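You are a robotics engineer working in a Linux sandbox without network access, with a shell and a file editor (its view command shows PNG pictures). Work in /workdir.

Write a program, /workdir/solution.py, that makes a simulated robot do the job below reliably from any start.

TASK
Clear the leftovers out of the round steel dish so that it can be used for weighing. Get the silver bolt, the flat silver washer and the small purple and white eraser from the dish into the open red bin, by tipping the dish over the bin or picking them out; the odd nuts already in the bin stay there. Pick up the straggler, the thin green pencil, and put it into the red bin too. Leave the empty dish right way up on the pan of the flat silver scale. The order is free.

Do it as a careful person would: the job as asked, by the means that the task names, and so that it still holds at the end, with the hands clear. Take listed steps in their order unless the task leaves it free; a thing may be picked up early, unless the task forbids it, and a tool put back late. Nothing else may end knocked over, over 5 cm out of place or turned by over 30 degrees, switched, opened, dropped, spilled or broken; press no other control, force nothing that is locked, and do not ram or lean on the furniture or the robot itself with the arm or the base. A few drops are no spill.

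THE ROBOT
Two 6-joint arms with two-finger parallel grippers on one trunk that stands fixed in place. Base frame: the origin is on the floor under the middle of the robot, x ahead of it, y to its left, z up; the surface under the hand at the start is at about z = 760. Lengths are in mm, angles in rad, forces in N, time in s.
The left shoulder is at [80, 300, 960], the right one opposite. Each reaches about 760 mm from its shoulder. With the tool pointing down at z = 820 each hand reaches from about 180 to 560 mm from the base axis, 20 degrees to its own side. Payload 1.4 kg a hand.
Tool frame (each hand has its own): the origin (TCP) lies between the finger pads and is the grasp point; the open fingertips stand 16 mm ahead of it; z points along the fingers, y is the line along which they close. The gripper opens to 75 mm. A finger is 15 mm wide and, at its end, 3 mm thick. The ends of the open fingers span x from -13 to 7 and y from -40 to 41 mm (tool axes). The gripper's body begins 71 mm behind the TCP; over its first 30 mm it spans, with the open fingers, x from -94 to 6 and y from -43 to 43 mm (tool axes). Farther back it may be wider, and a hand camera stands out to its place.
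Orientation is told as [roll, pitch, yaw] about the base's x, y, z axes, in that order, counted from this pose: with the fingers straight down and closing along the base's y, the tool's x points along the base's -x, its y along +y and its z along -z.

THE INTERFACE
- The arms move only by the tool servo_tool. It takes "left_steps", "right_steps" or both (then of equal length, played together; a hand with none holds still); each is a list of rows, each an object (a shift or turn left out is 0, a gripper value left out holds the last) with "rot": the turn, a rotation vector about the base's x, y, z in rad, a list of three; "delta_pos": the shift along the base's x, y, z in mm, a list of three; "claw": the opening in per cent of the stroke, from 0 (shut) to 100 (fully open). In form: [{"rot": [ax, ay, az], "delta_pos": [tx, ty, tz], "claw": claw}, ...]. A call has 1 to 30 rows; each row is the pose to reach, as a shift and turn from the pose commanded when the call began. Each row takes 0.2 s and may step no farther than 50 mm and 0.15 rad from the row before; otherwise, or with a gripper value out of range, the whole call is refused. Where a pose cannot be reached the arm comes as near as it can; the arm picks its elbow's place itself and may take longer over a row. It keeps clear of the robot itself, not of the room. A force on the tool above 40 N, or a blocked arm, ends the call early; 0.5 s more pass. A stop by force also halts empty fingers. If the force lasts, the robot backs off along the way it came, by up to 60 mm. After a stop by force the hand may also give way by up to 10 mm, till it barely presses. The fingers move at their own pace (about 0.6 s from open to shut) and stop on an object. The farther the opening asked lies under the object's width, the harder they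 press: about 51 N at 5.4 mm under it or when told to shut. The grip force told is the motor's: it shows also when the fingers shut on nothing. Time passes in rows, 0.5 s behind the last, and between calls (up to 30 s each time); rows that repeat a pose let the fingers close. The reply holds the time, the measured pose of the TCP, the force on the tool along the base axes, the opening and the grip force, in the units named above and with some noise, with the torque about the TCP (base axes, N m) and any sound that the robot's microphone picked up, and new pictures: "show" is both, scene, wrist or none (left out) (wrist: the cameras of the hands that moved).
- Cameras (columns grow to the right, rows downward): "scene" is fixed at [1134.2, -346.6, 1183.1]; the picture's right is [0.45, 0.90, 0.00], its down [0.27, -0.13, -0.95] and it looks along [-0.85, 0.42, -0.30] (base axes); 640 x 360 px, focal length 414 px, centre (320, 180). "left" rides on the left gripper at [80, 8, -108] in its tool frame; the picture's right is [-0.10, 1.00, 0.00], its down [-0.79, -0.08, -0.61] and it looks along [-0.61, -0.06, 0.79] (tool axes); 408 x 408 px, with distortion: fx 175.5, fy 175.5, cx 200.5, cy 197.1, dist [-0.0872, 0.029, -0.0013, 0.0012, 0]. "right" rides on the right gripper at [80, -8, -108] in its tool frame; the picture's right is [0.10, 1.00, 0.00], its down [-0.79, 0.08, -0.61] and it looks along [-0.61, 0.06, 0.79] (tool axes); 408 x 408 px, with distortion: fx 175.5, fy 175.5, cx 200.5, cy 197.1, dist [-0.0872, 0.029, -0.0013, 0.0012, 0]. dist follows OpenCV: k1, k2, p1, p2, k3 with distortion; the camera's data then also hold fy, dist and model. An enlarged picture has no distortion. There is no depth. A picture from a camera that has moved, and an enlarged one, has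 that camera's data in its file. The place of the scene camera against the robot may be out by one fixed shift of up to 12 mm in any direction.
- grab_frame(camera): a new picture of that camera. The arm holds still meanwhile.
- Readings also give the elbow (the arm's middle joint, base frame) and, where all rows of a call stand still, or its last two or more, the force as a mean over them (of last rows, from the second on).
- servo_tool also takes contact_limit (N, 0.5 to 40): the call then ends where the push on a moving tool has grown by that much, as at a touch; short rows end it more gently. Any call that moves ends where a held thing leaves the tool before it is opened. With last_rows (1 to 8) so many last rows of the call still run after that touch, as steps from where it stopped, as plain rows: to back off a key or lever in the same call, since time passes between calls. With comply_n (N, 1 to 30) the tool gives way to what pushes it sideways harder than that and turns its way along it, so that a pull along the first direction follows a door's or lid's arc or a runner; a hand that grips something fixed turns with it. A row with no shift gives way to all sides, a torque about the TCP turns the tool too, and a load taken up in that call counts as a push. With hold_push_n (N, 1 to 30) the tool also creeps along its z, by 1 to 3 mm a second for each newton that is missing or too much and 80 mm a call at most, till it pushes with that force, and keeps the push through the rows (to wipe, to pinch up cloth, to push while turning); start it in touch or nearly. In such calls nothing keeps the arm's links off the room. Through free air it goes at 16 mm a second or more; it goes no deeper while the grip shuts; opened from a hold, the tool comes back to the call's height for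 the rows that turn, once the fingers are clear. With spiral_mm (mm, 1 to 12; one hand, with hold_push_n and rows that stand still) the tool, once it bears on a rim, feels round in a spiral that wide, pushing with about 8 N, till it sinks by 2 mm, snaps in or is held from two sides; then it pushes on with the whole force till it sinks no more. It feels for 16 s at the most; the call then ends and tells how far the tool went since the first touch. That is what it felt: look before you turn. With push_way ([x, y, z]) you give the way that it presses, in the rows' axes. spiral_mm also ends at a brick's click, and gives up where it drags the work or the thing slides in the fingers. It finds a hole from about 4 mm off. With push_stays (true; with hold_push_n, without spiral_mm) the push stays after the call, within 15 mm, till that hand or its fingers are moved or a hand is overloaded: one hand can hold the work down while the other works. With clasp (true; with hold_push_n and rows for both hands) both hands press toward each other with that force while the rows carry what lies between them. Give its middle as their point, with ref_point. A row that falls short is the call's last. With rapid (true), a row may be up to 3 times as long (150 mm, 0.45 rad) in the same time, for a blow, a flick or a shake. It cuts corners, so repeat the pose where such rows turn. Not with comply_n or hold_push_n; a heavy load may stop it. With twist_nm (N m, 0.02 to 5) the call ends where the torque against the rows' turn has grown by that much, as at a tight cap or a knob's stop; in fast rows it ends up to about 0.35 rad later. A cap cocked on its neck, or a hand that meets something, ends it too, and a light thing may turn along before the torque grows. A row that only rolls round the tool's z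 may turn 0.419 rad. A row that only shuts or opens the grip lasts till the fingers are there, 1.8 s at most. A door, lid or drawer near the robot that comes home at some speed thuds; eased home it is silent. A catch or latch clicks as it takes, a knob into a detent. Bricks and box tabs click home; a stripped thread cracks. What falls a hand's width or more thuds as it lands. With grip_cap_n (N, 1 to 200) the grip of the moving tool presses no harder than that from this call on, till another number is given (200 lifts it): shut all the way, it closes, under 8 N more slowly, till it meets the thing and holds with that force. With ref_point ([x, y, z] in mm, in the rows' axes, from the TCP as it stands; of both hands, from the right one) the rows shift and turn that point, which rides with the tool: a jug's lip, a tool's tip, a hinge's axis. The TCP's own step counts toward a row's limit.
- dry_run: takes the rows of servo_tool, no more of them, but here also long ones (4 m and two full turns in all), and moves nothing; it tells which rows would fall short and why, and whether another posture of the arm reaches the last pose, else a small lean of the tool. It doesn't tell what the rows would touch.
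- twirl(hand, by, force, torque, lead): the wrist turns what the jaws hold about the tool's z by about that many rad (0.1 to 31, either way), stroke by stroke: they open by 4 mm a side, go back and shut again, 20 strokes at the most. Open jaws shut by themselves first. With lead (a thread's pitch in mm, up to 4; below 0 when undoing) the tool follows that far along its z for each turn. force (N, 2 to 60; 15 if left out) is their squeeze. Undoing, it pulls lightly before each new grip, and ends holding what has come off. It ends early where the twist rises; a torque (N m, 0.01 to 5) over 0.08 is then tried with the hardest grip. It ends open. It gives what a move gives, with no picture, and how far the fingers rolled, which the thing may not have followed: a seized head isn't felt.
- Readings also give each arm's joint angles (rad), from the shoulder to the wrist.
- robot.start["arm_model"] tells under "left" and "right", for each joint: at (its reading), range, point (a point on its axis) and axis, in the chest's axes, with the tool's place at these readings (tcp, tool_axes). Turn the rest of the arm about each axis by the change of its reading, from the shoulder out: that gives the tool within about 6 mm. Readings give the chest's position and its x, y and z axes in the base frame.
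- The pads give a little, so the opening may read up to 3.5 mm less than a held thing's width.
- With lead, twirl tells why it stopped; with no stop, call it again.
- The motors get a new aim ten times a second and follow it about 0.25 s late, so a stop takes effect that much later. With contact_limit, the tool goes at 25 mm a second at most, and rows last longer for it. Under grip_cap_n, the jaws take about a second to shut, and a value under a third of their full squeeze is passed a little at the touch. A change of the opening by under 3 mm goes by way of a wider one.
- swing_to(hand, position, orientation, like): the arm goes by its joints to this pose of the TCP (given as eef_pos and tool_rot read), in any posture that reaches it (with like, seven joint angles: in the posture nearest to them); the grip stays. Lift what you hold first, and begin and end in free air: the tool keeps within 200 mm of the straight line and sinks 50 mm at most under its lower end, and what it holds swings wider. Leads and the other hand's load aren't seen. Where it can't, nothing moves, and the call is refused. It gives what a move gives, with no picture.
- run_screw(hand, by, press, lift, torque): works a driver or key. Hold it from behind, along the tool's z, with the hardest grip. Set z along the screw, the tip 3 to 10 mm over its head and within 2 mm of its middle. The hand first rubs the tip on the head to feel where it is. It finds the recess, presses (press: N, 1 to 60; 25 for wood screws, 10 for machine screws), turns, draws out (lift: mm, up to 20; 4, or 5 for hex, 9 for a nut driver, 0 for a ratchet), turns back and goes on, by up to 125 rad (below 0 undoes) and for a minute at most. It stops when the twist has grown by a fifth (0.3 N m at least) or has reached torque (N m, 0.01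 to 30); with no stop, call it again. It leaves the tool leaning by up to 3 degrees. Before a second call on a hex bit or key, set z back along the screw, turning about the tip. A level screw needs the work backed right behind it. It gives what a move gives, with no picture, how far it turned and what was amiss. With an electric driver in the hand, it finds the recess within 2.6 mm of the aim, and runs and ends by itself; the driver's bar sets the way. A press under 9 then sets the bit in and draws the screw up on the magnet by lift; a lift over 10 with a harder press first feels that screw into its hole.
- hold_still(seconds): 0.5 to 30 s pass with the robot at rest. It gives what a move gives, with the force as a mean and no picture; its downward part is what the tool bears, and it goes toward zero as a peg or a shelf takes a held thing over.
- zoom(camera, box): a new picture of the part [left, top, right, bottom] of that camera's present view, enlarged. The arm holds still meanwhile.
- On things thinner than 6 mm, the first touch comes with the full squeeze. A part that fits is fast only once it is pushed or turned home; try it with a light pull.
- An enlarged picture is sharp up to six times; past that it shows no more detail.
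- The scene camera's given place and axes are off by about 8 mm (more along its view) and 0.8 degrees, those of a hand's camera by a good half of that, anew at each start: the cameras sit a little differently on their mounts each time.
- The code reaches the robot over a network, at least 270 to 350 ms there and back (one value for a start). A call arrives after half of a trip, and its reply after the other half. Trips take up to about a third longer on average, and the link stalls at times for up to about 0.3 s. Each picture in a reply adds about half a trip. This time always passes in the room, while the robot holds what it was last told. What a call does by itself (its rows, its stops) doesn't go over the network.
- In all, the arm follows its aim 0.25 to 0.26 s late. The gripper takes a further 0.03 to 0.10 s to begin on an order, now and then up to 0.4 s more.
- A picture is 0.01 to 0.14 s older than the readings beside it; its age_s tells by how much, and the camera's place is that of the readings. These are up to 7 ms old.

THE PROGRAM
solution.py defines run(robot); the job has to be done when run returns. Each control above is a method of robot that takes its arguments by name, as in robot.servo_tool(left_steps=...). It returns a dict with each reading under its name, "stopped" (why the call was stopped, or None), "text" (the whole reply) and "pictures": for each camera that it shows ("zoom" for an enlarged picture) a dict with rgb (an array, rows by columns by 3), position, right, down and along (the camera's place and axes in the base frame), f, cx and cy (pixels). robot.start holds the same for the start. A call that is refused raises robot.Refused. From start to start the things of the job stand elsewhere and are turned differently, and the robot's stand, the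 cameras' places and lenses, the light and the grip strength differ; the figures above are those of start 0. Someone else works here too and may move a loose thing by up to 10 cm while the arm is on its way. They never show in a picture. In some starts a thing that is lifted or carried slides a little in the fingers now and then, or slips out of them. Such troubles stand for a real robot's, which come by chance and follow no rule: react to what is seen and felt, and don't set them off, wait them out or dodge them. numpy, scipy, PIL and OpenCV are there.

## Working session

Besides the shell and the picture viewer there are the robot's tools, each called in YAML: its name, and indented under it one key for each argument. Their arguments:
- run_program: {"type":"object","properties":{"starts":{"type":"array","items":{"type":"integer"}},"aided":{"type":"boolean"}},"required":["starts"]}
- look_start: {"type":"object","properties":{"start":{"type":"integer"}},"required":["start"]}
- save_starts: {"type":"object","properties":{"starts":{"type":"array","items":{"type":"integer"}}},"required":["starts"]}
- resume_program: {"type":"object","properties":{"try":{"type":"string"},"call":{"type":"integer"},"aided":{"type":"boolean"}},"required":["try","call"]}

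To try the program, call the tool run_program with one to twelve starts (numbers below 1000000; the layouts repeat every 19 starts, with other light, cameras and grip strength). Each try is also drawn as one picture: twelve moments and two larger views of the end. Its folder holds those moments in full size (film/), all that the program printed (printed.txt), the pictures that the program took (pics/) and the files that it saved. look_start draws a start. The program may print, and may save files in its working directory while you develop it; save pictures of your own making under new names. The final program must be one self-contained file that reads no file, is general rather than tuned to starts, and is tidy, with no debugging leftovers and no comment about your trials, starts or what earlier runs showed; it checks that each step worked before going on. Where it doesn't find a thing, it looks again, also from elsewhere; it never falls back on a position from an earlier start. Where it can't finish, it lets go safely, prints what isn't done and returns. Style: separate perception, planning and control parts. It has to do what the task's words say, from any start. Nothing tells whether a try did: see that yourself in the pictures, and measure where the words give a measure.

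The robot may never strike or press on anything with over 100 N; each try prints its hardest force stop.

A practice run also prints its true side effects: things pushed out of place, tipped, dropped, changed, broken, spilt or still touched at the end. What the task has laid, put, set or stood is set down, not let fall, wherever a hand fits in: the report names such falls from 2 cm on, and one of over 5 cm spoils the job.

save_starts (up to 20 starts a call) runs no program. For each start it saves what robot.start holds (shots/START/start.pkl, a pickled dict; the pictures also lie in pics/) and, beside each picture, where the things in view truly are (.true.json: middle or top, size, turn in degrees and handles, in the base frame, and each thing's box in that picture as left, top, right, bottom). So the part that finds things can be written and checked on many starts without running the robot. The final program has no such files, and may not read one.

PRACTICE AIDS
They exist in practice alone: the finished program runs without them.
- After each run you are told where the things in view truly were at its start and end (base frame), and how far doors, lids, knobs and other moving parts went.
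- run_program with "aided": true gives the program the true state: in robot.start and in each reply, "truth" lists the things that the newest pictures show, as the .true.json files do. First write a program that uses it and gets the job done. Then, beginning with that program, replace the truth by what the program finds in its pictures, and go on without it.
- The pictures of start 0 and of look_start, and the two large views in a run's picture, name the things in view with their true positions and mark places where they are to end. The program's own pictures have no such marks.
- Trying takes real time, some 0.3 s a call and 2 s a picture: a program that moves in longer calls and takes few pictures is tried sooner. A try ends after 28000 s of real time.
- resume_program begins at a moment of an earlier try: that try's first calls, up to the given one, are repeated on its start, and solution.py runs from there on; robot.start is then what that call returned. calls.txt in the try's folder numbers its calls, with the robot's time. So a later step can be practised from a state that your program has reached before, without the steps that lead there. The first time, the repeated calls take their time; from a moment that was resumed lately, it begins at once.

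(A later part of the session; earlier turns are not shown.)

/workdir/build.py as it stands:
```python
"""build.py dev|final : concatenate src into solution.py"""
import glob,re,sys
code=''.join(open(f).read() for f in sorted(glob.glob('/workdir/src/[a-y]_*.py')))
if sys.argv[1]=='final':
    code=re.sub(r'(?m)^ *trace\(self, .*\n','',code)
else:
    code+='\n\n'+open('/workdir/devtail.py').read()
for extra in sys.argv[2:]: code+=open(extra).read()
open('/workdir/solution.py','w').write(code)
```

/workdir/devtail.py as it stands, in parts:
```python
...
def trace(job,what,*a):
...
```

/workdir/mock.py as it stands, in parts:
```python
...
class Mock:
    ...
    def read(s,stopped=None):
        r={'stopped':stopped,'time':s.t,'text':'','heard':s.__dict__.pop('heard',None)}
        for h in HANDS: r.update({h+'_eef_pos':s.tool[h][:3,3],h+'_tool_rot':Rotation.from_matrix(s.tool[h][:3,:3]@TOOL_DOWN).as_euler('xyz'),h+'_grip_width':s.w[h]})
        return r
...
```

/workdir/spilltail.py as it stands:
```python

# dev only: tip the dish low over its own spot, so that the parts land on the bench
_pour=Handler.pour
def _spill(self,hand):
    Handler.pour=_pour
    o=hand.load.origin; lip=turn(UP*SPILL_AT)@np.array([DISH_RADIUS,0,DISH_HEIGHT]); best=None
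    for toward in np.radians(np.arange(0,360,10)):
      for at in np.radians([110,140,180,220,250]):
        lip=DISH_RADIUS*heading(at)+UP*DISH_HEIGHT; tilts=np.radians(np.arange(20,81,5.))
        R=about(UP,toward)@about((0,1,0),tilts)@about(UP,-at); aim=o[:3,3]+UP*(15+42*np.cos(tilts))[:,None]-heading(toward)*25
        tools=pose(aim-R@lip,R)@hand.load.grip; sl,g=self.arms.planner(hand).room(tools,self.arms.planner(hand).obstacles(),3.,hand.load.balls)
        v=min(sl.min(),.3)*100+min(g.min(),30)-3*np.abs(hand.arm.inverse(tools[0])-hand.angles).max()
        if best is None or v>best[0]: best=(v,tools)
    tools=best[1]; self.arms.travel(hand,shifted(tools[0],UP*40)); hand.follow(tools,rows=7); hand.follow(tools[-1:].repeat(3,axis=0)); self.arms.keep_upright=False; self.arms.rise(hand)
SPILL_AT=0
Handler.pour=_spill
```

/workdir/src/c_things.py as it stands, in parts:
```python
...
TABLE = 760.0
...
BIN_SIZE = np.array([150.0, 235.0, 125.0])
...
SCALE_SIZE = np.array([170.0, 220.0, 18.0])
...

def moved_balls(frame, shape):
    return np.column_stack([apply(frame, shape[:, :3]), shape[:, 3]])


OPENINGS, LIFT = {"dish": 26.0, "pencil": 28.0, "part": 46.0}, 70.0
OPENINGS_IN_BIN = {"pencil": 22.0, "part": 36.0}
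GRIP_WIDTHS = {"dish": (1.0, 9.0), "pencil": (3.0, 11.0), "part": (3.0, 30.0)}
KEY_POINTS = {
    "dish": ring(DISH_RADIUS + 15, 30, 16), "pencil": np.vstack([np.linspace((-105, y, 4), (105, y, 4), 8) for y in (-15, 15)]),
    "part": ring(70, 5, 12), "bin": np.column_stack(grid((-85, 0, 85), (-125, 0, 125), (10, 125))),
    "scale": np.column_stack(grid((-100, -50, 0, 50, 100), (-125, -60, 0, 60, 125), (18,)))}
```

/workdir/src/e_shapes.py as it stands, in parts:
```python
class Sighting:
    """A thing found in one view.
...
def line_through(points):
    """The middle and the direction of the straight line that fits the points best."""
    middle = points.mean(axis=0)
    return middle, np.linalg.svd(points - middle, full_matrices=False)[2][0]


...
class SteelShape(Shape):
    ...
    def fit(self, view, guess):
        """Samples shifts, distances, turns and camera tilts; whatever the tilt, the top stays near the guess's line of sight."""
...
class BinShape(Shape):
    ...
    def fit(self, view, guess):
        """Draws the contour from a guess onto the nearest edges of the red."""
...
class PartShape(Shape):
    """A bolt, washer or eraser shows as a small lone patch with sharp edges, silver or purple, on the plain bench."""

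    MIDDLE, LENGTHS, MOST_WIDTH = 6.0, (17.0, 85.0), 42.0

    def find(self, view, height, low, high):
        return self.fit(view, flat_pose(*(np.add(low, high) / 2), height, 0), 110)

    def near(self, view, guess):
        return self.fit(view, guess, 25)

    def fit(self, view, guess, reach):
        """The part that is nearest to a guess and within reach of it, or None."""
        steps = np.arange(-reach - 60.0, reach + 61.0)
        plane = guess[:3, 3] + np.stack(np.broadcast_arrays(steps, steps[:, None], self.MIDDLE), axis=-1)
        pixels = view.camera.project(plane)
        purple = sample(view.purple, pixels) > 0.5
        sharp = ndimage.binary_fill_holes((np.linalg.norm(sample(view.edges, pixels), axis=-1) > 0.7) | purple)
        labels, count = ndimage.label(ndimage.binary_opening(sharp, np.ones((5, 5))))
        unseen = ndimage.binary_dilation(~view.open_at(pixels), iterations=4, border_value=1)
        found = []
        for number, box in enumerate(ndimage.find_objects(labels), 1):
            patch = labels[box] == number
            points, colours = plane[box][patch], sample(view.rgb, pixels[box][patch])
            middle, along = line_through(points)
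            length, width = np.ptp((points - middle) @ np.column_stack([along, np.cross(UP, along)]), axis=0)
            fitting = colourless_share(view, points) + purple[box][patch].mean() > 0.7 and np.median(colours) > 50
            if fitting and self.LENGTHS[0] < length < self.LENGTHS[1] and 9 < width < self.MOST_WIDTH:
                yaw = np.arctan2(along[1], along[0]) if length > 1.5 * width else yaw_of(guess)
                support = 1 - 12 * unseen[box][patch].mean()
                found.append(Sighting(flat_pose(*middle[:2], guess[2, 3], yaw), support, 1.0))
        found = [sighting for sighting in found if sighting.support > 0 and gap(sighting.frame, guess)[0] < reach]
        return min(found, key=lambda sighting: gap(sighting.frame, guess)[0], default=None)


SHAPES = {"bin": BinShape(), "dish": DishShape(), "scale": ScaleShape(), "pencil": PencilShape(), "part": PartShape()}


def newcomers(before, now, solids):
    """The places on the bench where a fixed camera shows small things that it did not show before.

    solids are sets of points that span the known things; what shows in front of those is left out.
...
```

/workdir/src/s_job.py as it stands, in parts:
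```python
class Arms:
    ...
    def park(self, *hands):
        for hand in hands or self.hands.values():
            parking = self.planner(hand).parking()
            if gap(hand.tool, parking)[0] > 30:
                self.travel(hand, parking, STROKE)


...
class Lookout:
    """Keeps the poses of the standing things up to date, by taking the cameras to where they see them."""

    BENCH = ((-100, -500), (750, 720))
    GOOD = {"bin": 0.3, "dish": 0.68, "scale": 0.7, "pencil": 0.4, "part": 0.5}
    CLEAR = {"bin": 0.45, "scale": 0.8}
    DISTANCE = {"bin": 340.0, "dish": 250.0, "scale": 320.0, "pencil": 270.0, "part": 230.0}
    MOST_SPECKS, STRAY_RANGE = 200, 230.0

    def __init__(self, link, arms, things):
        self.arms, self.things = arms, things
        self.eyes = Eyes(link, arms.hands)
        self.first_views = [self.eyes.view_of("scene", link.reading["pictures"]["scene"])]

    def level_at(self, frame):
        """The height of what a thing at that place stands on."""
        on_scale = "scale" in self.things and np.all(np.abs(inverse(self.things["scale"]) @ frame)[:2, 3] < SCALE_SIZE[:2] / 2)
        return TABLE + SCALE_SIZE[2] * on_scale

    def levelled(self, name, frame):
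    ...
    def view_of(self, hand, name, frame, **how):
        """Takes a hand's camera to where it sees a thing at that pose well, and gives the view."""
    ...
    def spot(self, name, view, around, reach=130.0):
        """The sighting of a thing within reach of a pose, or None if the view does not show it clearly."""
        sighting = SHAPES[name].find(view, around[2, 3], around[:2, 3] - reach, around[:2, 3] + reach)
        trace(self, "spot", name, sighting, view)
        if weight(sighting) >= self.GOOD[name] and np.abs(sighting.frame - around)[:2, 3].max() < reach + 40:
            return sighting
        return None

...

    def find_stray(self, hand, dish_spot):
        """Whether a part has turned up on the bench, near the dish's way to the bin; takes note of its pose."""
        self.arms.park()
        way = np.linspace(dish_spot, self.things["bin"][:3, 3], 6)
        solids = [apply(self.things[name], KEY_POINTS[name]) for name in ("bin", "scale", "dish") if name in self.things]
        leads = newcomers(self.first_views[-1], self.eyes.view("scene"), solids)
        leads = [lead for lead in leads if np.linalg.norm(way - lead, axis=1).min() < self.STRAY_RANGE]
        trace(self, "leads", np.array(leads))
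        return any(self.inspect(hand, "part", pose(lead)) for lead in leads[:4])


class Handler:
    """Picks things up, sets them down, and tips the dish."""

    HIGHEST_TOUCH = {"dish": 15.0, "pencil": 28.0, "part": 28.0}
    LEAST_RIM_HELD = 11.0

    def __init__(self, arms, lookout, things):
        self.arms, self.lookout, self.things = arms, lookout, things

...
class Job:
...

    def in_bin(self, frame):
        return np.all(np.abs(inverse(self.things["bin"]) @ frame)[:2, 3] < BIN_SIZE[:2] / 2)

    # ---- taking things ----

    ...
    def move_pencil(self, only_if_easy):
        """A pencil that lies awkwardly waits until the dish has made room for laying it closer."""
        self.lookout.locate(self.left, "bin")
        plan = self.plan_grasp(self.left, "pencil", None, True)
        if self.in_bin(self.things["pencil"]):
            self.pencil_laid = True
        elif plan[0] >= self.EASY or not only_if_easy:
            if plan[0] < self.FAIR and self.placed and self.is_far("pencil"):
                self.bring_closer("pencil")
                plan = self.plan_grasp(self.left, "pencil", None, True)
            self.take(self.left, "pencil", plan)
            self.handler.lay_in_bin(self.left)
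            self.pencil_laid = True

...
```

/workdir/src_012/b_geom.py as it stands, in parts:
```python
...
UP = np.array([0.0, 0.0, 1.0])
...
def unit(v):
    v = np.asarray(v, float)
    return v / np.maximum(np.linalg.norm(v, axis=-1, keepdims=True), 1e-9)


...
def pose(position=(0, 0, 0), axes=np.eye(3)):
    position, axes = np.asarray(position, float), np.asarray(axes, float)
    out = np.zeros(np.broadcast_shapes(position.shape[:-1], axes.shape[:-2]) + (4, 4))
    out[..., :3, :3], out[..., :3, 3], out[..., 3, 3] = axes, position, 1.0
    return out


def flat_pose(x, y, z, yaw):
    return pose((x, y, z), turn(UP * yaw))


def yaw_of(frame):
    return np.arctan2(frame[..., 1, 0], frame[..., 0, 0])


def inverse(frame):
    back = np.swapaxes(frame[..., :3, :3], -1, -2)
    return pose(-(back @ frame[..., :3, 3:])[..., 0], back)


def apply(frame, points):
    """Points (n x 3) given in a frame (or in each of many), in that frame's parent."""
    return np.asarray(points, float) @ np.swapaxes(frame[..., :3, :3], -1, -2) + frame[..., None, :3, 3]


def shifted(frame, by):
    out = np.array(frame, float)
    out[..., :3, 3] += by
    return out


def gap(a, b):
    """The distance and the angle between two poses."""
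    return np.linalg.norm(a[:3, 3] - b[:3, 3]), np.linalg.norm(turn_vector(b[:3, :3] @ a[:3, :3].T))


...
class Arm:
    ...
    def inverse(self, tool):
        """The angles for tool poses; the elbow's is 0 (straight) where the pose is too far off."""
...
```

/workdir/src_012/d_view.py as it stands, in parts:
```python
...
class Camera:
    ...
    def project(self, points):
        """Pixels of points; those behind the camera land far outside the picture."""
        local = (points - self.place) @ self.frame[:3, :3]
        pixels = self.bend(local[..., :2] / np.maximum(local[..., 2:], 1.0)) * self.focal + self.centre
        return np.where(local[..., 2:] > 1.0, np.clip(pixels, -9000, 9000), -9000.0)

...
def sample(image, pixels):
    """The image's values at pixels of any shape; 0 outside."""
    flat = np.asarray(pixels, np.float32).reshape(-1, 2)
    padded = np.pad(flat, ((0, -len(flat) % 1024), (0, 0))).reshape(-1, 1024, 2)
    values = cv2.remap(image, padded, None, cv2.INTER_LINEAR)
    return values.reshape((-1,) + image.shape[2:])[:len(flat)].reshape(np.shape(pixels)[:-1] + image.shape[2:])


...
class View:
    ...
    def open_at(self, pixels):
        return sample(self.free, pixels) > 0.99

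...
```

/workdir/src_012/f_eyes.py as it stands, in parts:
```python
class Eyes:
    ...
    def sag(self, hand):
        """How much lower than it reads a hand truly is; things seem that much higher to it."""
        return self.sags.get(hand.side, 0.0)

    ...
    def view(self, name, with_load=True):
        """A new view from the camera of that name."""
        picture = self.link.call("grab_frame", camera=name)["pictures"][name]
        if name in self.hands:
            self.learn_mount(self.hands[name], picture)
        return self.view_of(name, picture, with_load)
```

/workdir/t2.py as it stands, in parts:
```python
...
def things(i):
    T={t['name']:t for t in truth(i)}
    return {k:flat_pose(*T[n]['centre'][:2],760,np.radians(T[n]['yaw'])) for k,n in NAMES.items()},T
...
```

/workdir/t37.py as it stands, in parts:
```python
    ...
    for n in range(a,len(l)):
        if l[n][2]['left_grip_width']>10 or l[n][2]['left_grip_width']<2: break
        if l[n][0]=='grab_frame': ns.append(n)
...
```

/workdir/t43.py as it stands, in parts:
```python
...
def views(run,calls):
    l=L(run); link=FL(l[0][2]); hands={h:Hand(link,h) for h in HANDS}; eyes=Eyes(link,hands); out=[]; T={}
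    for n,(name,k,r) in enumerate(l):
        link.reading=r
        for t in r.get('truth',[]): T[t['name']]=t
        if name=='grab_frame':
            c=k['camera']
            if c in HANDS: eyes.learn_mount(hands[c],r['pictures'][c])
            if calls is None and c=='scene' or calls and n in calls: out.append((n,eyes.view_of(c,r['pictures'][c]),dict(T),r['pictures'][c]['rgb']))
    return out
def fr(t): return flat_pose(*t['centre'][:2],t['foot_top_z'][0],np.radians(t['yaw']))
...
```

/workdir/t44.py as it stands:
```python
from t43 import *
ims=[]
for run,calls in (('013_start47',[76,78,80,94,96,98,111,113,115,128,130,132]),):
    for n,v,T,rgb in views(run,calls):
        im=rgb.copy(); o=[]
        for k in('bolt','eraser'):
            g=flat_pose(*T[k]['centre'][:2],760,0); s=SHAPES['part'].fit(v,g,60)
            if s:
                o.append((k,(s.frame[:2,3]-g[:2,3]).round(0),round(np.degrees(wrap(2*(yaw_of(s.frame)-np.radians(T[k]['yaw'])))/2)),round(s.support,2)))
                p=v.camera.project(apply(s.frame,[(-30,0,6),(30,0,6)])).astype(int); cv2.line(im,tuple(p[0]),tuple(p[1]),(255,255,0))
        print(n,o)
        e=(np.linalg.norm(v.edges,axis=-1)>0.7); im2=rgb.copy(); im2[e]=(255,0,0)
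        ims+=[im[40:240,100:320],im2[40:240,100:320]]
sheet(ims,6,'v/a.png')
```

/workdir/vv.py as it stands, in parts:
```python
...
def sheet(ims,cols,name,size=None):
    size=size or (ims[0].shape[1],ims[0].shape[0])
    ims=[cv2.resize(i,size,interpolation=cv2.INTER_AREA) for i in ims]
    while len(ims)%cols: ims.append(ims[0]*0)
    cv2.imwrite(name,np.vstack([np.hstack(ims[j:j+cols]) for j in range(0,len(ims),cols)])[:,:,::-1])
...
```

View /workdir/v/a.png

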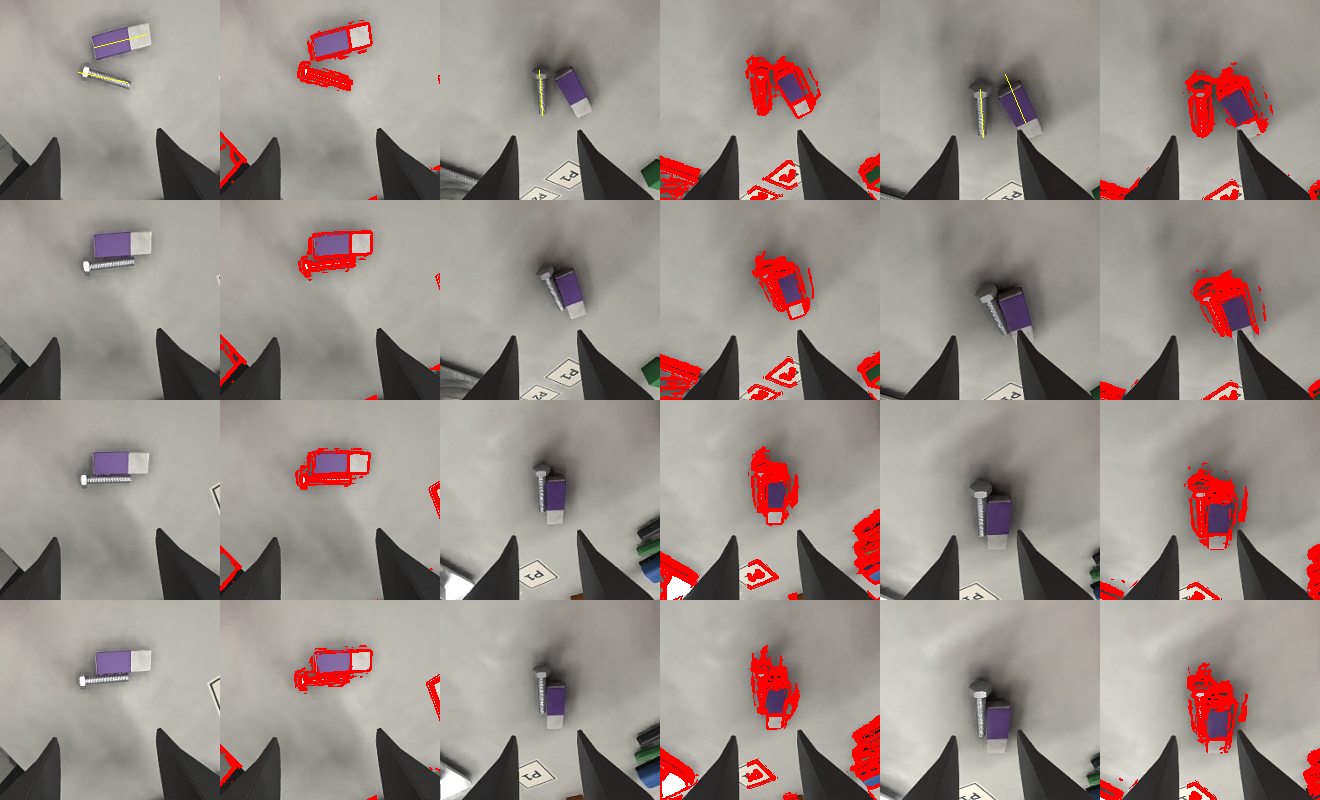

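```bash
cd /workdir && python - <<'E'
s=open('src/e_shapes.py').read()
old=s[s.index("        purple = sample(view.purple, pixels) > 0.5\n"):s.index("        unseen = ndimage")]
new='''        purple = sample(view.purple, pixels) > 0.5
        sharp = sample(np.abs(view.grey - cv2.GaussianBlur(view.grey, (0, 0), 1.2)) * view.free, pixels) > 0.03
        filled = ndimage.binary_fill_holes(ndimage.binary_closing(sharp | purple, np.ones((5, 5))))
        labels, _ = ndimage.label(ndimage.binary_opening(filled, np.ones((6, 6))))
'''
s=s.replace(old,new).replace("6.0, (17.0, 85.0), 42.0","6.0, (17.0, 90.0), 52.0")
open('src/e_shapes.py','w').write(s)
s=open('t44.py').read()
s=s.replace("e=(np.linalg.norm(v.edges,axis=-1)>0.7)","e=np.abs(v.grey - cv2.GaussianBlur(v.grey, (0, 0), 1.2))*v.free>0.03").replace("(('013_start47',[76,78,80,94,96,98,111,113,115,128,130,132]),)","(('013_start47',[76,78,80,94,96,98,111,113,115]),)")
open('t44.py','w').write(s)
E
python t44.py
```

```text
76 [('bolt', array([ 1., -6.]), -3, np.float64(1.0)), ('eraser', array([ 7., -8.]), 0, np.float64(1.0))]
78 [('bolt', array([ 3., -2.]), -3, np.float64(1.0)), ('eraser', array([-0., -1.]), 1, np.float64(1.0))]
80 [('bolt', array([ 4., -7.]), -4, np.float64(1.0)), ('eraser', array([-3., -1.]), 2, np.float64(0.19))]
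94 [('bolt', array([33.,  8.]), 30, np.float64(1.0)), ('eraser', array([ -0., -14.]), 3, np.float64(1.0))]
96 [('bolt', array([26., 13.]), 31, np.float64(1.0)), ('eraser', array([-7., -9.]), 4, np.float64(1.0))]
98 []
111 []
113 [('bolt', array([15.,  3.]), 9, np.float64(1.0)), ('eraser', array([-8., -0.]), 12, np.float64(1.0))]
115 [('bolt', array([13.,  1.]), 6, np.float64(0.97)), ('eraser', array([-10.,  -2.]), 9, np.float64(0.97))]
```

View /workdir/v/a.png

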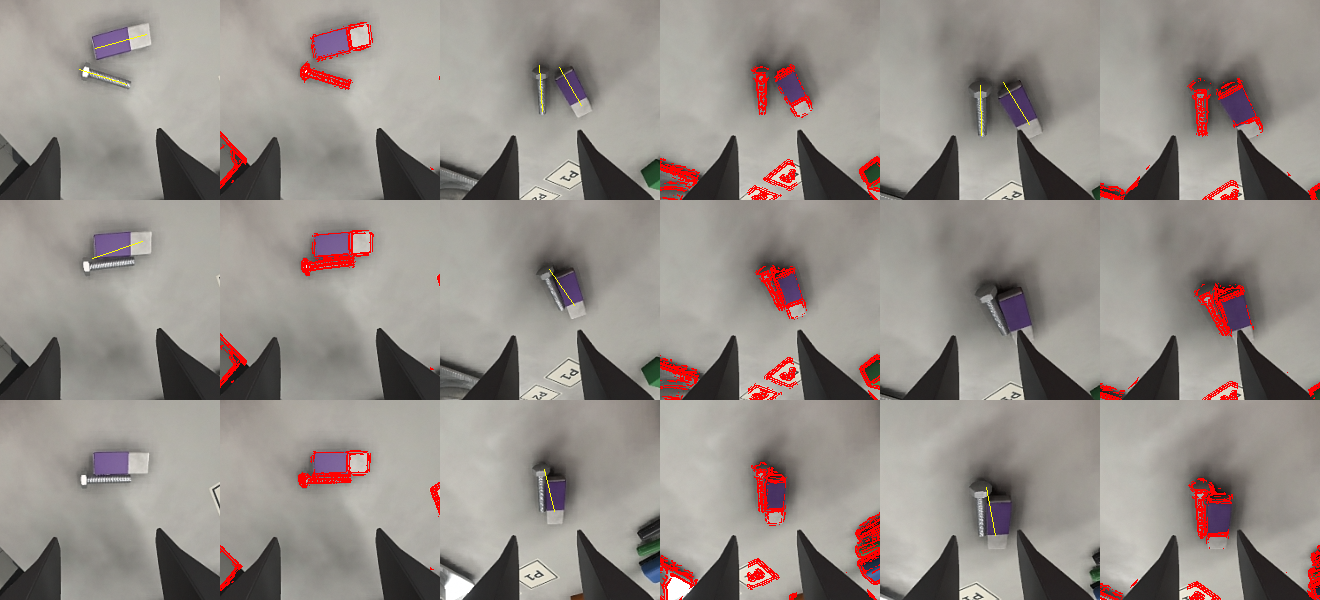

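```bash
cd /workdir && python - <<'E'
s=open('src/e_shapes.py').read()
s=s.replace("height, 0), 110)","height, 0), 75)").replace("(17.0, 90.0), 52.0","(17.0, 100.0), 52.0").replace("1 - 12 * unseen","1 - 6 * unseen")
open('src/e_shapes.py','w').write(s)
s=open('src/c_things.py').read()
s=s.replace('"part": 46.0}, 70.0','"part": 54.0}, 70.0').replace('"part": 36.0}','"part": 44.0}').replace('"part": (3.0, 30.0)','"part": (3.0, 38.0)')
s=s.replace('''def moved_balls(frame, shape):''','''def stands_on(frame, size, thing, margin=0.0):
    """Whether a pose lies within the footprint of a box-like thing of that size."""
    return np.all(np.abs(inverse(thing) @ frame)[:2, 3] < size[:2] / 2 + margin)


def moved_balls(frame, shape):''')
open('src/c_things.py','w').write(s)
s=open('src/s_job.py').read()
s=s.replace('''        on_scale = "scale" in self.things and np.all(np.abs(inverse(self.things["scale"]) @ frame)[:2, 3] < SCALE_SIZE[:2] / 2)
        return TABLE + SCALE_SIZE[2] * on_scale
''','''        return TABLE + SCALE_SIZE[2] * self.is_over("scale", frame)
''')
s=s.replace('''    def level_at(self, frame):''','''    def is_over(self, name, frame, margin=0.0):
        """Whether a pose lies within the footprint of the bin or the scale."""
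        size = BIN_SIZE if name == "bin" else SCALE_SIZE
        return name in self.things and np.all(np.abs(inverse(self.things[name]) @ frame)[:2, 3] < size[:2] / 2 + margin)

    def level_at(self, frame):''')
s=s.replace('''    def in_bin(self, frame):
        return np.all(np.abs(inverse(self.things["bin"]) @ frame)[:2, 3] < BIN_SIZE[:2] / 2)

''','').replace('if self.in_bin(self.things["pencil"]):','if self.lookout.is_over("bin", self.things["pencil"]):')
old=s[s.index("    def find_stray("):s.index("class Handler:")]
new='''    def find_stray(self, hand, dish_spot):
        """Whether a part lies where the dish has stood, or has turned up near its way to the bin; takes note of its pose."""
        self.things.pop("part", None)
        self.arms.park()
        way = np.linspace(dish_spot, self.things["bin"][:3, 3], 6)
        solids = [apply(self.things[name], KEY_POINTS[name]) for name in ("bin", "scale", "dish") if name in self.things]
        leads = newcomers(self.first_views[-1], self.eyes.view("scene"), solids)
        leads = [lead for lead in leads if np.linalg.norm(way - lead, axis=1).min() < self.STRAY_RANGE]
        trace(self, "leads", np.array(leads))
        for lead in [dish_spot] + leads[:3]:
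            place = flat_pose(*lead[:2], TABLE, 0)
            sighting = self.spot("part", self.view_of(hand, "part", place), shifted(place, UP * self.eyes.sag(hand)))
            if sighting and not any(self.is_over(name, sighting.frame, 15) for name in ("bin", "scale")):
                self.things["part"] = sighting.frame
                return True
        return False


'''
s=s.replace(old,new)
open('src/s_job.py','w').write(s)
s=open('src/c_things.py').read()
a=s.index("def stands_on"); b=s.index("def moved_balls")
open('src/c_things.py','w').write(s[:a]+s[b:])
E
cat > t45.py <<'E'
"""false part sightings anywhere near the dish's way in hand views"""
from t43 import *
ims=[]; N=0
for run in sys.argv[1:]:
    l=L(run); calls=[n for n,(c,k,r) in enumerate(l) if c=='grab_frame' and k['camera']=='left' and r['left_grip_width']>70]
    T0={t['name']:t for t in l[0][2]['truth']}; d0=np.array(T0[NAMES['dish']]['centre'],float)
    for n,v,T,rgb in views(run,calls):
        N+=1; seen=[]
        B,S,D=[fr(T[NAMES[k]]) for k in('bin','scale','dish')]
        for off in [(0,0),(110,0),(-110,0),(0,120),(110,120),(-110,120),(0,-120),(110,-120)]:
            g=flat_pose(d0[0]+off[0],d0[1]+off[1],760,0); s=SHAPES['part'].fit(v,g,75)
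            if s and s.weight>.5 and not np.all(np.abs(inverse(B)@s.frame)[:2,3]<BIN_SIZE[:2]/2+15) and not np.all(np.abs(inverse(S)@s.frame)[:2,3]<SCALE_SIZE[:2]/2+15) and gap(s.frame,D)[0]>110 and all(gap(s.frame,o)[0]>10 for o in seen):
                seen.append(s.frame); p=v.camera.project(s.frame[:3,3]).astype(int); im=np.pad(rgb,((50,50),(50,50),(0,0)))[p[1]:p[1]+100,p[0]:p[0]+100].copy()
                cv2.circle(im,(50,50),2,(255,255,0)); cv2.putText(im,f'{run[-2:]}:{n} {np.linalg.norm(s.frame[:2,3]-d0[:2]):.0f}',(2,10),0,.35,(255,255,0)); ims.append(im)
print(N,len(ims)); sheet(ims,12,'v/a.png')
E
python t45.py $(ls runs | grep '^01[12]_')
```

```text
169 63
```

View /workdir/v/a.png

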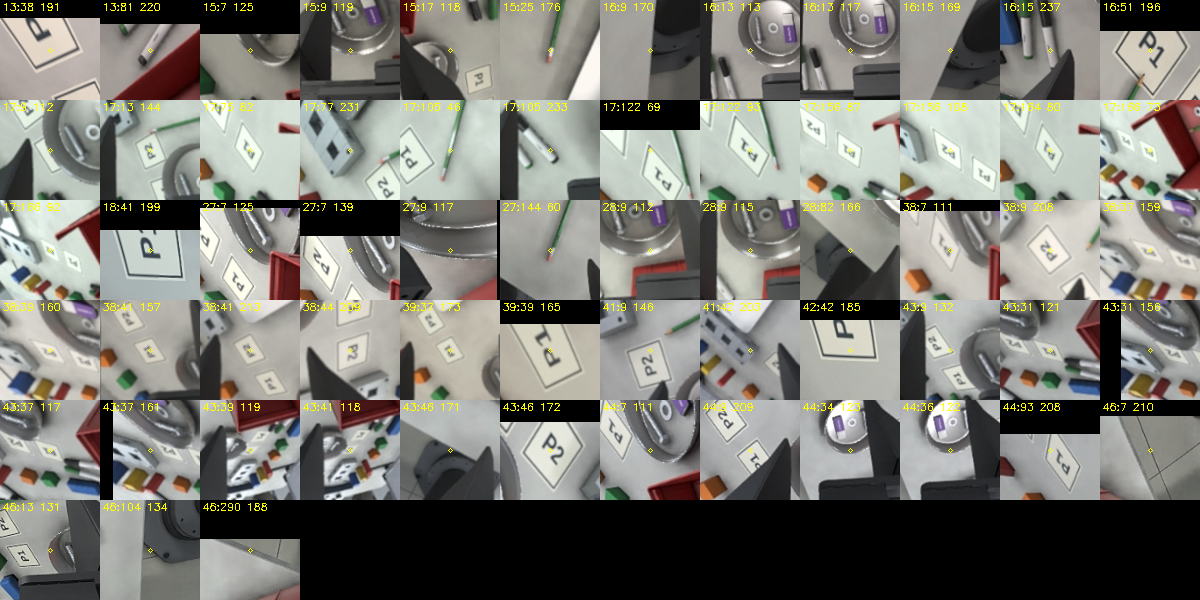

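```bash
cd /workdir && python - <<'E'
s=open('src/e_shapes.py').read()
a=s.index("    def fit(self, view, guess, reach):"); b=s.index("SHAPES = {")
new='''    def fit(self, view, guess, reach):
        """The part that is nearest to a guess and within reach of it, or None."""
        steps = np.arange(-reach - 70.0, reach + 71.0)
        plane = guess[:3, 3] + np.stack(np.broadcast_arrays(steps, steps[:, None], self.MIDDLE), axis=-1)
        pixels = view.camera.project(plane)
        colours, purple, seen = sample(view.rgb, pixels) + 10, sample(view.purple, pixels) > 0.5, view.open_at(pixels)
        sharp = seen & (sample(np.abs(view.grey - cv2.GaussianBlur(view.grey, (0, 0), 1.2)), pixels) > 0.03)
        filled = ndimage.binary_fill_holes(ndimage.binary_closing(sharp | purple, np.ones((5, 5))))
        labels, count = ndimage.label(ndimage.binary_opening(filled, np.ones((6, 6))))
        silver, found = np.ptp(colours, axis=-1) < 0.2 * colours.max(axis=-1), []
        for number in range(1, count + 1):
            patch = labels == number
            middle, along = line_through(plane[patch])
            length, width = np.ptp(plane[patch] @ np.column_stack([along, np.cross(UP, along)]), axis=0)
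            if np.all(self.LEAST < (length, width)) and np.all(self.MOST > (length, width)) and (silver | purple)[patch].mean() > 0.8:
                yaw = np.arctan2(along[1], along[0]) if length > 1.5 * width else yaw_of(guess)
                found.append(Sighting(flat_pose(*middle[:2], guess[2, 3], yaw), self.loneness(patch, colours, seen & ~filled), 1.0))
        found = [sighting for sighting in found if sighting.support > 0 and gap(sighting.frame, guess)[0] < reach]
        return min(found, key=lambda sighting: gap(sighting.frame, guess)[0], default=None)

    def loneness(self, patch, colours, plain):
        """The share of a patch's surroundings that is bare bench: plain, of the bench's colour, and at most shaded."""
        away = ndimage.distance_transform_edt(~patch)
        around = (away > 3) & (away < 12)
        tones = np.log(colours[around] / np.median(colours[plain], axis=0)) if plain.any() else np.ones((1, 3))
        share = np.mean(plain[around] & (np.ptp(tones, axis=1) < 0.06) & (np.abs(tones.mean(axis=1) + 0.35) < 0.45))
        return share if share > 0.5 else 0.0


'''
s=s[:a]+new+s[b:]
s=s.replace("MIDDLE, LENGTHS, MOST_WIDTH = 6.0, (17.0, 100.0), 52.0","MIDDLE, LEAST, MOST = 6.0, np.array([17.0, 9.0]), np.array([100.0, 52.0])")
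open('src/e_shapes.py','w').write(s)
s=open('t45.py').read()
s=s.replace("s=SHAPES['part'].fit(v,g,75)","s=SHAPES['part'].fit(v,g,75) if gap(g,v.camera.frame)[0]<400 and unit(v.camera.place-g[:3,3])[2]>.55 and v.open_at(v.camera.project(g[None,:3,3]))[0] else None").replace("{np.linalg.norm(s.frame[:2,3]-d0[:2]):.0f}","{np.linalg.norm(s.frame[:2,3]-d0[:2]):.0f} {s.support:.1f}")
open('t45.py','w').write(s)
E
python t44.py; python t45.py $(ls runs | grep '^01[12]_')
```

```text
76 [('bolt', array([ 1., -6.]), -3, np.float64(0.92)), ('eraser', array([ 7., -8.]), 0, np.float64(0.98))]
78 [('bolt', array([ 3., -2.]), -3, np.float64(0.92)), ('eraser', array([-0., -1.]), 1, np.float64(0.84))]
80 [('bolt', array([ 4., -7.]), -4, np.float64(0.82)), ('eraser', array([-3., -1.]), 2, np.float64(0.77))]
94 [('bolt', array([33.,  8.]), 30, np.float64(1.0)), ('eraser', array([ -0., -14.]), 3, np.float64(1.0))]
96 [('bolt', array([26., 13.]), 31, np.float64(0.91)), ('eraser', array([-7., -9.]), 4, np.float64(0.9))]
98 [('bolt', array([24., 11.]), 24, np.float64(0.79)), ('eraser', array([ -9., -11.]), -3, np.float64(0.79))]
111 [('bolt', array([21., -5.]), 8, np.float64(0.99)), ('eraser', array([-2., -8.]), 11, np.float64(1.0))]
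113 [('bolt', array([15.,  3.]), 9, np.float64(0.94)), ('eraser', array([-8., -0.]), 12, np.float64(0.94))]
115 [('bolt', array([13.,  1.]), 6, np.float64(0.83)), ('eraser', array([-10.,  -2.]), 9, np.float64(0.83))]
169 24
```

View /workdir/v/a.png

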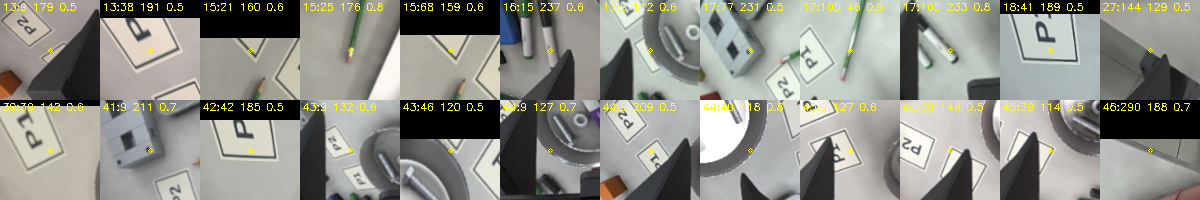

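```bash
cd /workdir && sed -i 's/"pencil": 0.4, "part": 0.5}/"pencil": 0.4, "part": 0.78}/' src/s_job.py && sed -i 's/np.arange(20,81,5.)/np.arange(20,106,5.)/; s/(15+42\*np.cos(tilts))/(15+42*np.maximum(np.cos(tilts),0))/' spilltail.py && python build.py dev spilltail.py && python -c "import solution" && sed -n 1,200p mock.py
```

```text
"""mock.py [-v] [-e EVENTS] starts... : logic test with true poses instead of pictures"""
from lib import *
from tr import *
import traceback,time
NAMES={'dish':'steel parts dish','bin':'parts bin','scale':'kitchen scale','pencil':'pencil'}
class Refused(Exception): pass
class Mock:
    Refused=Refused
    def __init__(s,i,events,seed):
        s.start=start(i); s.rnd=np.random.default_rng(seed); T={t['name']:t for t in truth(i)}; s.ev=set(events); s.t=0; s.log=[]
        s.T={n:flat_pose(*T[tn]['centre'][:2],760,np.radians(T[tn]['yaw'])) for n,tn in NAMES.items()}
        class L: reading=s.start
        s.H={h:Hand(L,h) for h in HANDS}; s.tool={h:s.H[h].tool for h in HANDS}; s.cmd=dict(s.tool); s.w={h:75. for h in HANDS}; s.held={h:None for h in HANDS}
        s.cam={h:inverse(s.tool[h])@Camera.of(s.start['pictures'][h]).frame for h in HANDS}; s.full=True; s.worst=99
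    def inside(s,n,p,size): return np.all(np.abs(apply(inverse(s.T[n]),p[None])[0,:2])<size[:2]/2)
    def level(s,p): return 778 if s.inside('scale',p,SCALE_SIZE) else 764 if s.inside('bin',p,BIN_SIZE) else 760
    def drop(s,h):
        n=s.held[h][0]; s.held[h]=None; f=s.T[n]; z=s.level(f[:3,3])
        if f[2,3]-z>15: s.log.append('fall %s %.0f'%(n,f[2,3]-z))
        s.T[n]=flat_pose(*f[:2,3],z,yaw_of(f))
    def servo_tool(s,**k):
        (key,rows),=[x for x in k.items() if x[0].endswith('steps')]; h=key[:-6]; c0=s.cmd[h]; stopped=None; assert len(rows)<=30
        for r in rows:
            s.t+=.2; c=pose(c0[:3,3]+r['delta_pos'],turn(r['rot'])@c0[:3,:3]); d,a=gap(c,s.cmd[h]); assert d<=50 and a<=.15; s.cmd[h]=c; arm=s.H[h].arm
            if arm.slack(arm.inverse(c))<-.02: s.log.append('unreachable')
            if s.held[h]:
                n,g=s.held[h]; b=moved_balls(c@inverse(g),THING_BALLS[n]); c=shifted(c,UP*max(0,s.level(b[:,:3].mean(0))-(b[:,2]-b[:,3]).min())); s.T[n]=c@inverse(g)
                if n=='dish' and s.T[n][2,2]>.9 and 'stuck2' in s.ev: s.ev.remove('stuck2')
                if n=='dish' and s.T[n][2,2]<0 and 'stuck' in s.ev: s.ev.remove('stuck'); s.ev.add('stuck2')
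                if n=='dish' and s.T[n][2,2]<0 and s.full and 'stuck2' not in s.ev:
                    lip=apply(s.T[n],ring(74,42,36)); s.full=False; s.heard='thud'
                    if not s.inside('bin',lip[lip[:,2].argmin()],BIN_SIZE-40): s.log.append('SPILL')
                if 'slip'+n in s.ev and s.T[n][2,3]>790: s.ev.remove('slip'+n); s.drop(h); s.w[h]=0; stopped='the held thing left the tool'; s.tool[h]=s.cmd[h]=c; break
                if 'swing'+n in s.ev and s.T[n][2,3]>830: s.ev.remove('swing'+n); s.held[h]=(n,g@pose(axes=turn((0,s.rnd.choice([-.35,.35]),0))))
            else:
                tip=apply(c,[(0,0,16)])[0]; dd=s.T['dish']; lv=dd[2,3]+17 if np.linalg.norm((tip-dd[:3,3])[:2])<74 else s.level(tip)
                c=shifted(c,UP*max(0,lv-tip[2]))
            s.tool[h]=c
            if 'claw' in r:
                w=r['claw']*.75; tip=apply(c,[(0,0,16)])[0]
                if w>10 and s.held[h]: s.drop(h)
                if w==0 and s.w[h]>10:
                    p=apply(inverse(s.T['pencil']),tip[None])[0]; d=apply(inverse(s.T['dish']),tip[None])[0]
                    n='pencil' if abs(p[0])<80 and abs(p[1])<12 and p[2]<6 else 'dish' if abs(np.hypot(*d[:2])-64)<12 and d[2]<35 else None
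                    if n=='dish': s.T[n]=s.T[n]@flat_pose(0,0,0,np.arctan2(d[1],d[0]))
                    s.held[h]=n and (n,inverse(s.T[n])@c)
                s.w[h]=4. if s.held[h] else w
            for n in s.T:
                if 'move'+n in s.ev and np.linalg.norm((c-s.T[n])[:3,3])<(260 if n=='bin' and s.held[h] else 0 if n=='bin' else 140):
                    s.ev.remove('move'+n); R={'bin':125,'dish':78,'scale':125,'pencil':35}
                    for _ in range(300):
                        f=shifted(s.T[n],heading(s.rnd.uniform(0,7))*s.rnd.uniform(40,100))
                        if all(np.linalg.norm((f-s.T[m])[:2,3])>min(R[n]+R[m],np.linalg.norm((s.T[n]-s.T[m])[:2,3])) for m in s.T if m!=n): s.T[n]=f; break
        s.t+=.9; return s.read(stopped)
    def read(s,stopped=None):
        r={'stopped':stopped,'time':s.t,'text':'','heard':s.__dict__.pop('heard',None)}
        for h in HANDS: r.update({h+'_eef_pos':s.tool[h][:3,3],h+'_tool_rot':Rotation.from_matrix(s.tool[h][:3,:3]@TOOL_DOWN).as_euler('xyz'),h+'_grip_width':s.w[h]})
        return r
    def grab_frame(s,camera):
        p=dict(s.start['pictures'][camera]); s.t+=.5
        if camera in HANDS: f=s.tool[camera]@s.cam[camera]; p.update(position=f[:3,3],right=f[:3,0],down=f[:3,1],along=f[:3,2])
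        return {'pictures':{camera:p}}
def patch(M):
    for n,S in list(SHAPES.items())[:4]:
        def see(view,n=n):
            seen=view.open_at(view.camera.project(apply(M.T[n],KEY_POINTS[n]))).mean()
            if view.tool is None and 'blind'+n in M.ev or seen<.15 or any(x and x[0]==n for x in M.held.values()) and M.T[n][2,3]>775: return None
            return Sighting(shifted(M.T[n],M.rnd.normal(size=3)*(10 if view.tool is None else 2)*np.array([1,1,0])),1.,min(1,seen*1.5))
        S.find=lambda view,h,lo,hi,see=see,n=n: see(view) if np.all(M.T[n][:2,3]>np.subtract(lo,40)) and np.all(M.T[n][:2,3]<np.add(hi,40)) else None
        S.near=lambda view,g,reach=0,see=see,n=n: (see(view) if np.linalg.norm((g-M.T[n])[:2,3])<25 else None) or Sighting(g,.1,1)
    D,B=SHAPES['dish'],SHAPES['bin']
    D.fit_held=lambda view,g:([x[1] for x in M.held.values() if x][0],1.)
    D.contents=lambda view,f: apply(f,np.repeat([(45,0,14),(-40,0,14)],500,0))[:1000*M.full]
    B.shows_inside=lambda view,f,mask:300*(M.inside('bin',M.T['pencil'][:3,3],BIN_SIZE) if mask.dtype==bool else not M.full); B.overlap=lambda view,f,*a: 1-np.linalg.norm((f-M.T['bin'])[:2,3])/100
import lib
lib.mount_error=lambda *a:None; THING_WEIGHTS["dish"]=0; Hand.FRICTION*=0
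V='-v' in sys.argv; ev=sys.argv[sys.argv.index('-e')+1].split(',') if '-e' in sys.argv else []
def tr_(job,what,*a):
    if what=='SETBACK': M.log.append(str(a[0]))
    if V and what not in('spot','held','down'): print('  %.0f'%M.t,what,*[np.round(x,2) if isinstance(x,(float,np.ndarray)) else x for x in a])
lib.trace=tr_; lib.print=lambda *a: M.log.append(a[0]) if not a[0].startswith('setback') else 0
for i in [int(a) for a in sys.argv[1:] if a.isdigit()]:
    M=Mock(i%19,ev,i); patch(M); t0=time.time()
    try: run(M)
    except Exception: M.log.append(traceback.format_exc()[-420:])
    off=np.linalg.norm(M.T['dish'][:3,3]-apply(M.T['scale'],SCALE_PAN[None])[0]); ok=off<20 and not M.full and M.inside('bin',M.T['pencil'][:3,3],BIN_SIZE)
    print(i,'ok' if ok else 'FAIL','%.0fs/%.0f'%(M.t,time.time()-t0),[(k,len(list(g))) for k,g in itertools.groupby(M.log)] or '',flush=True)
```

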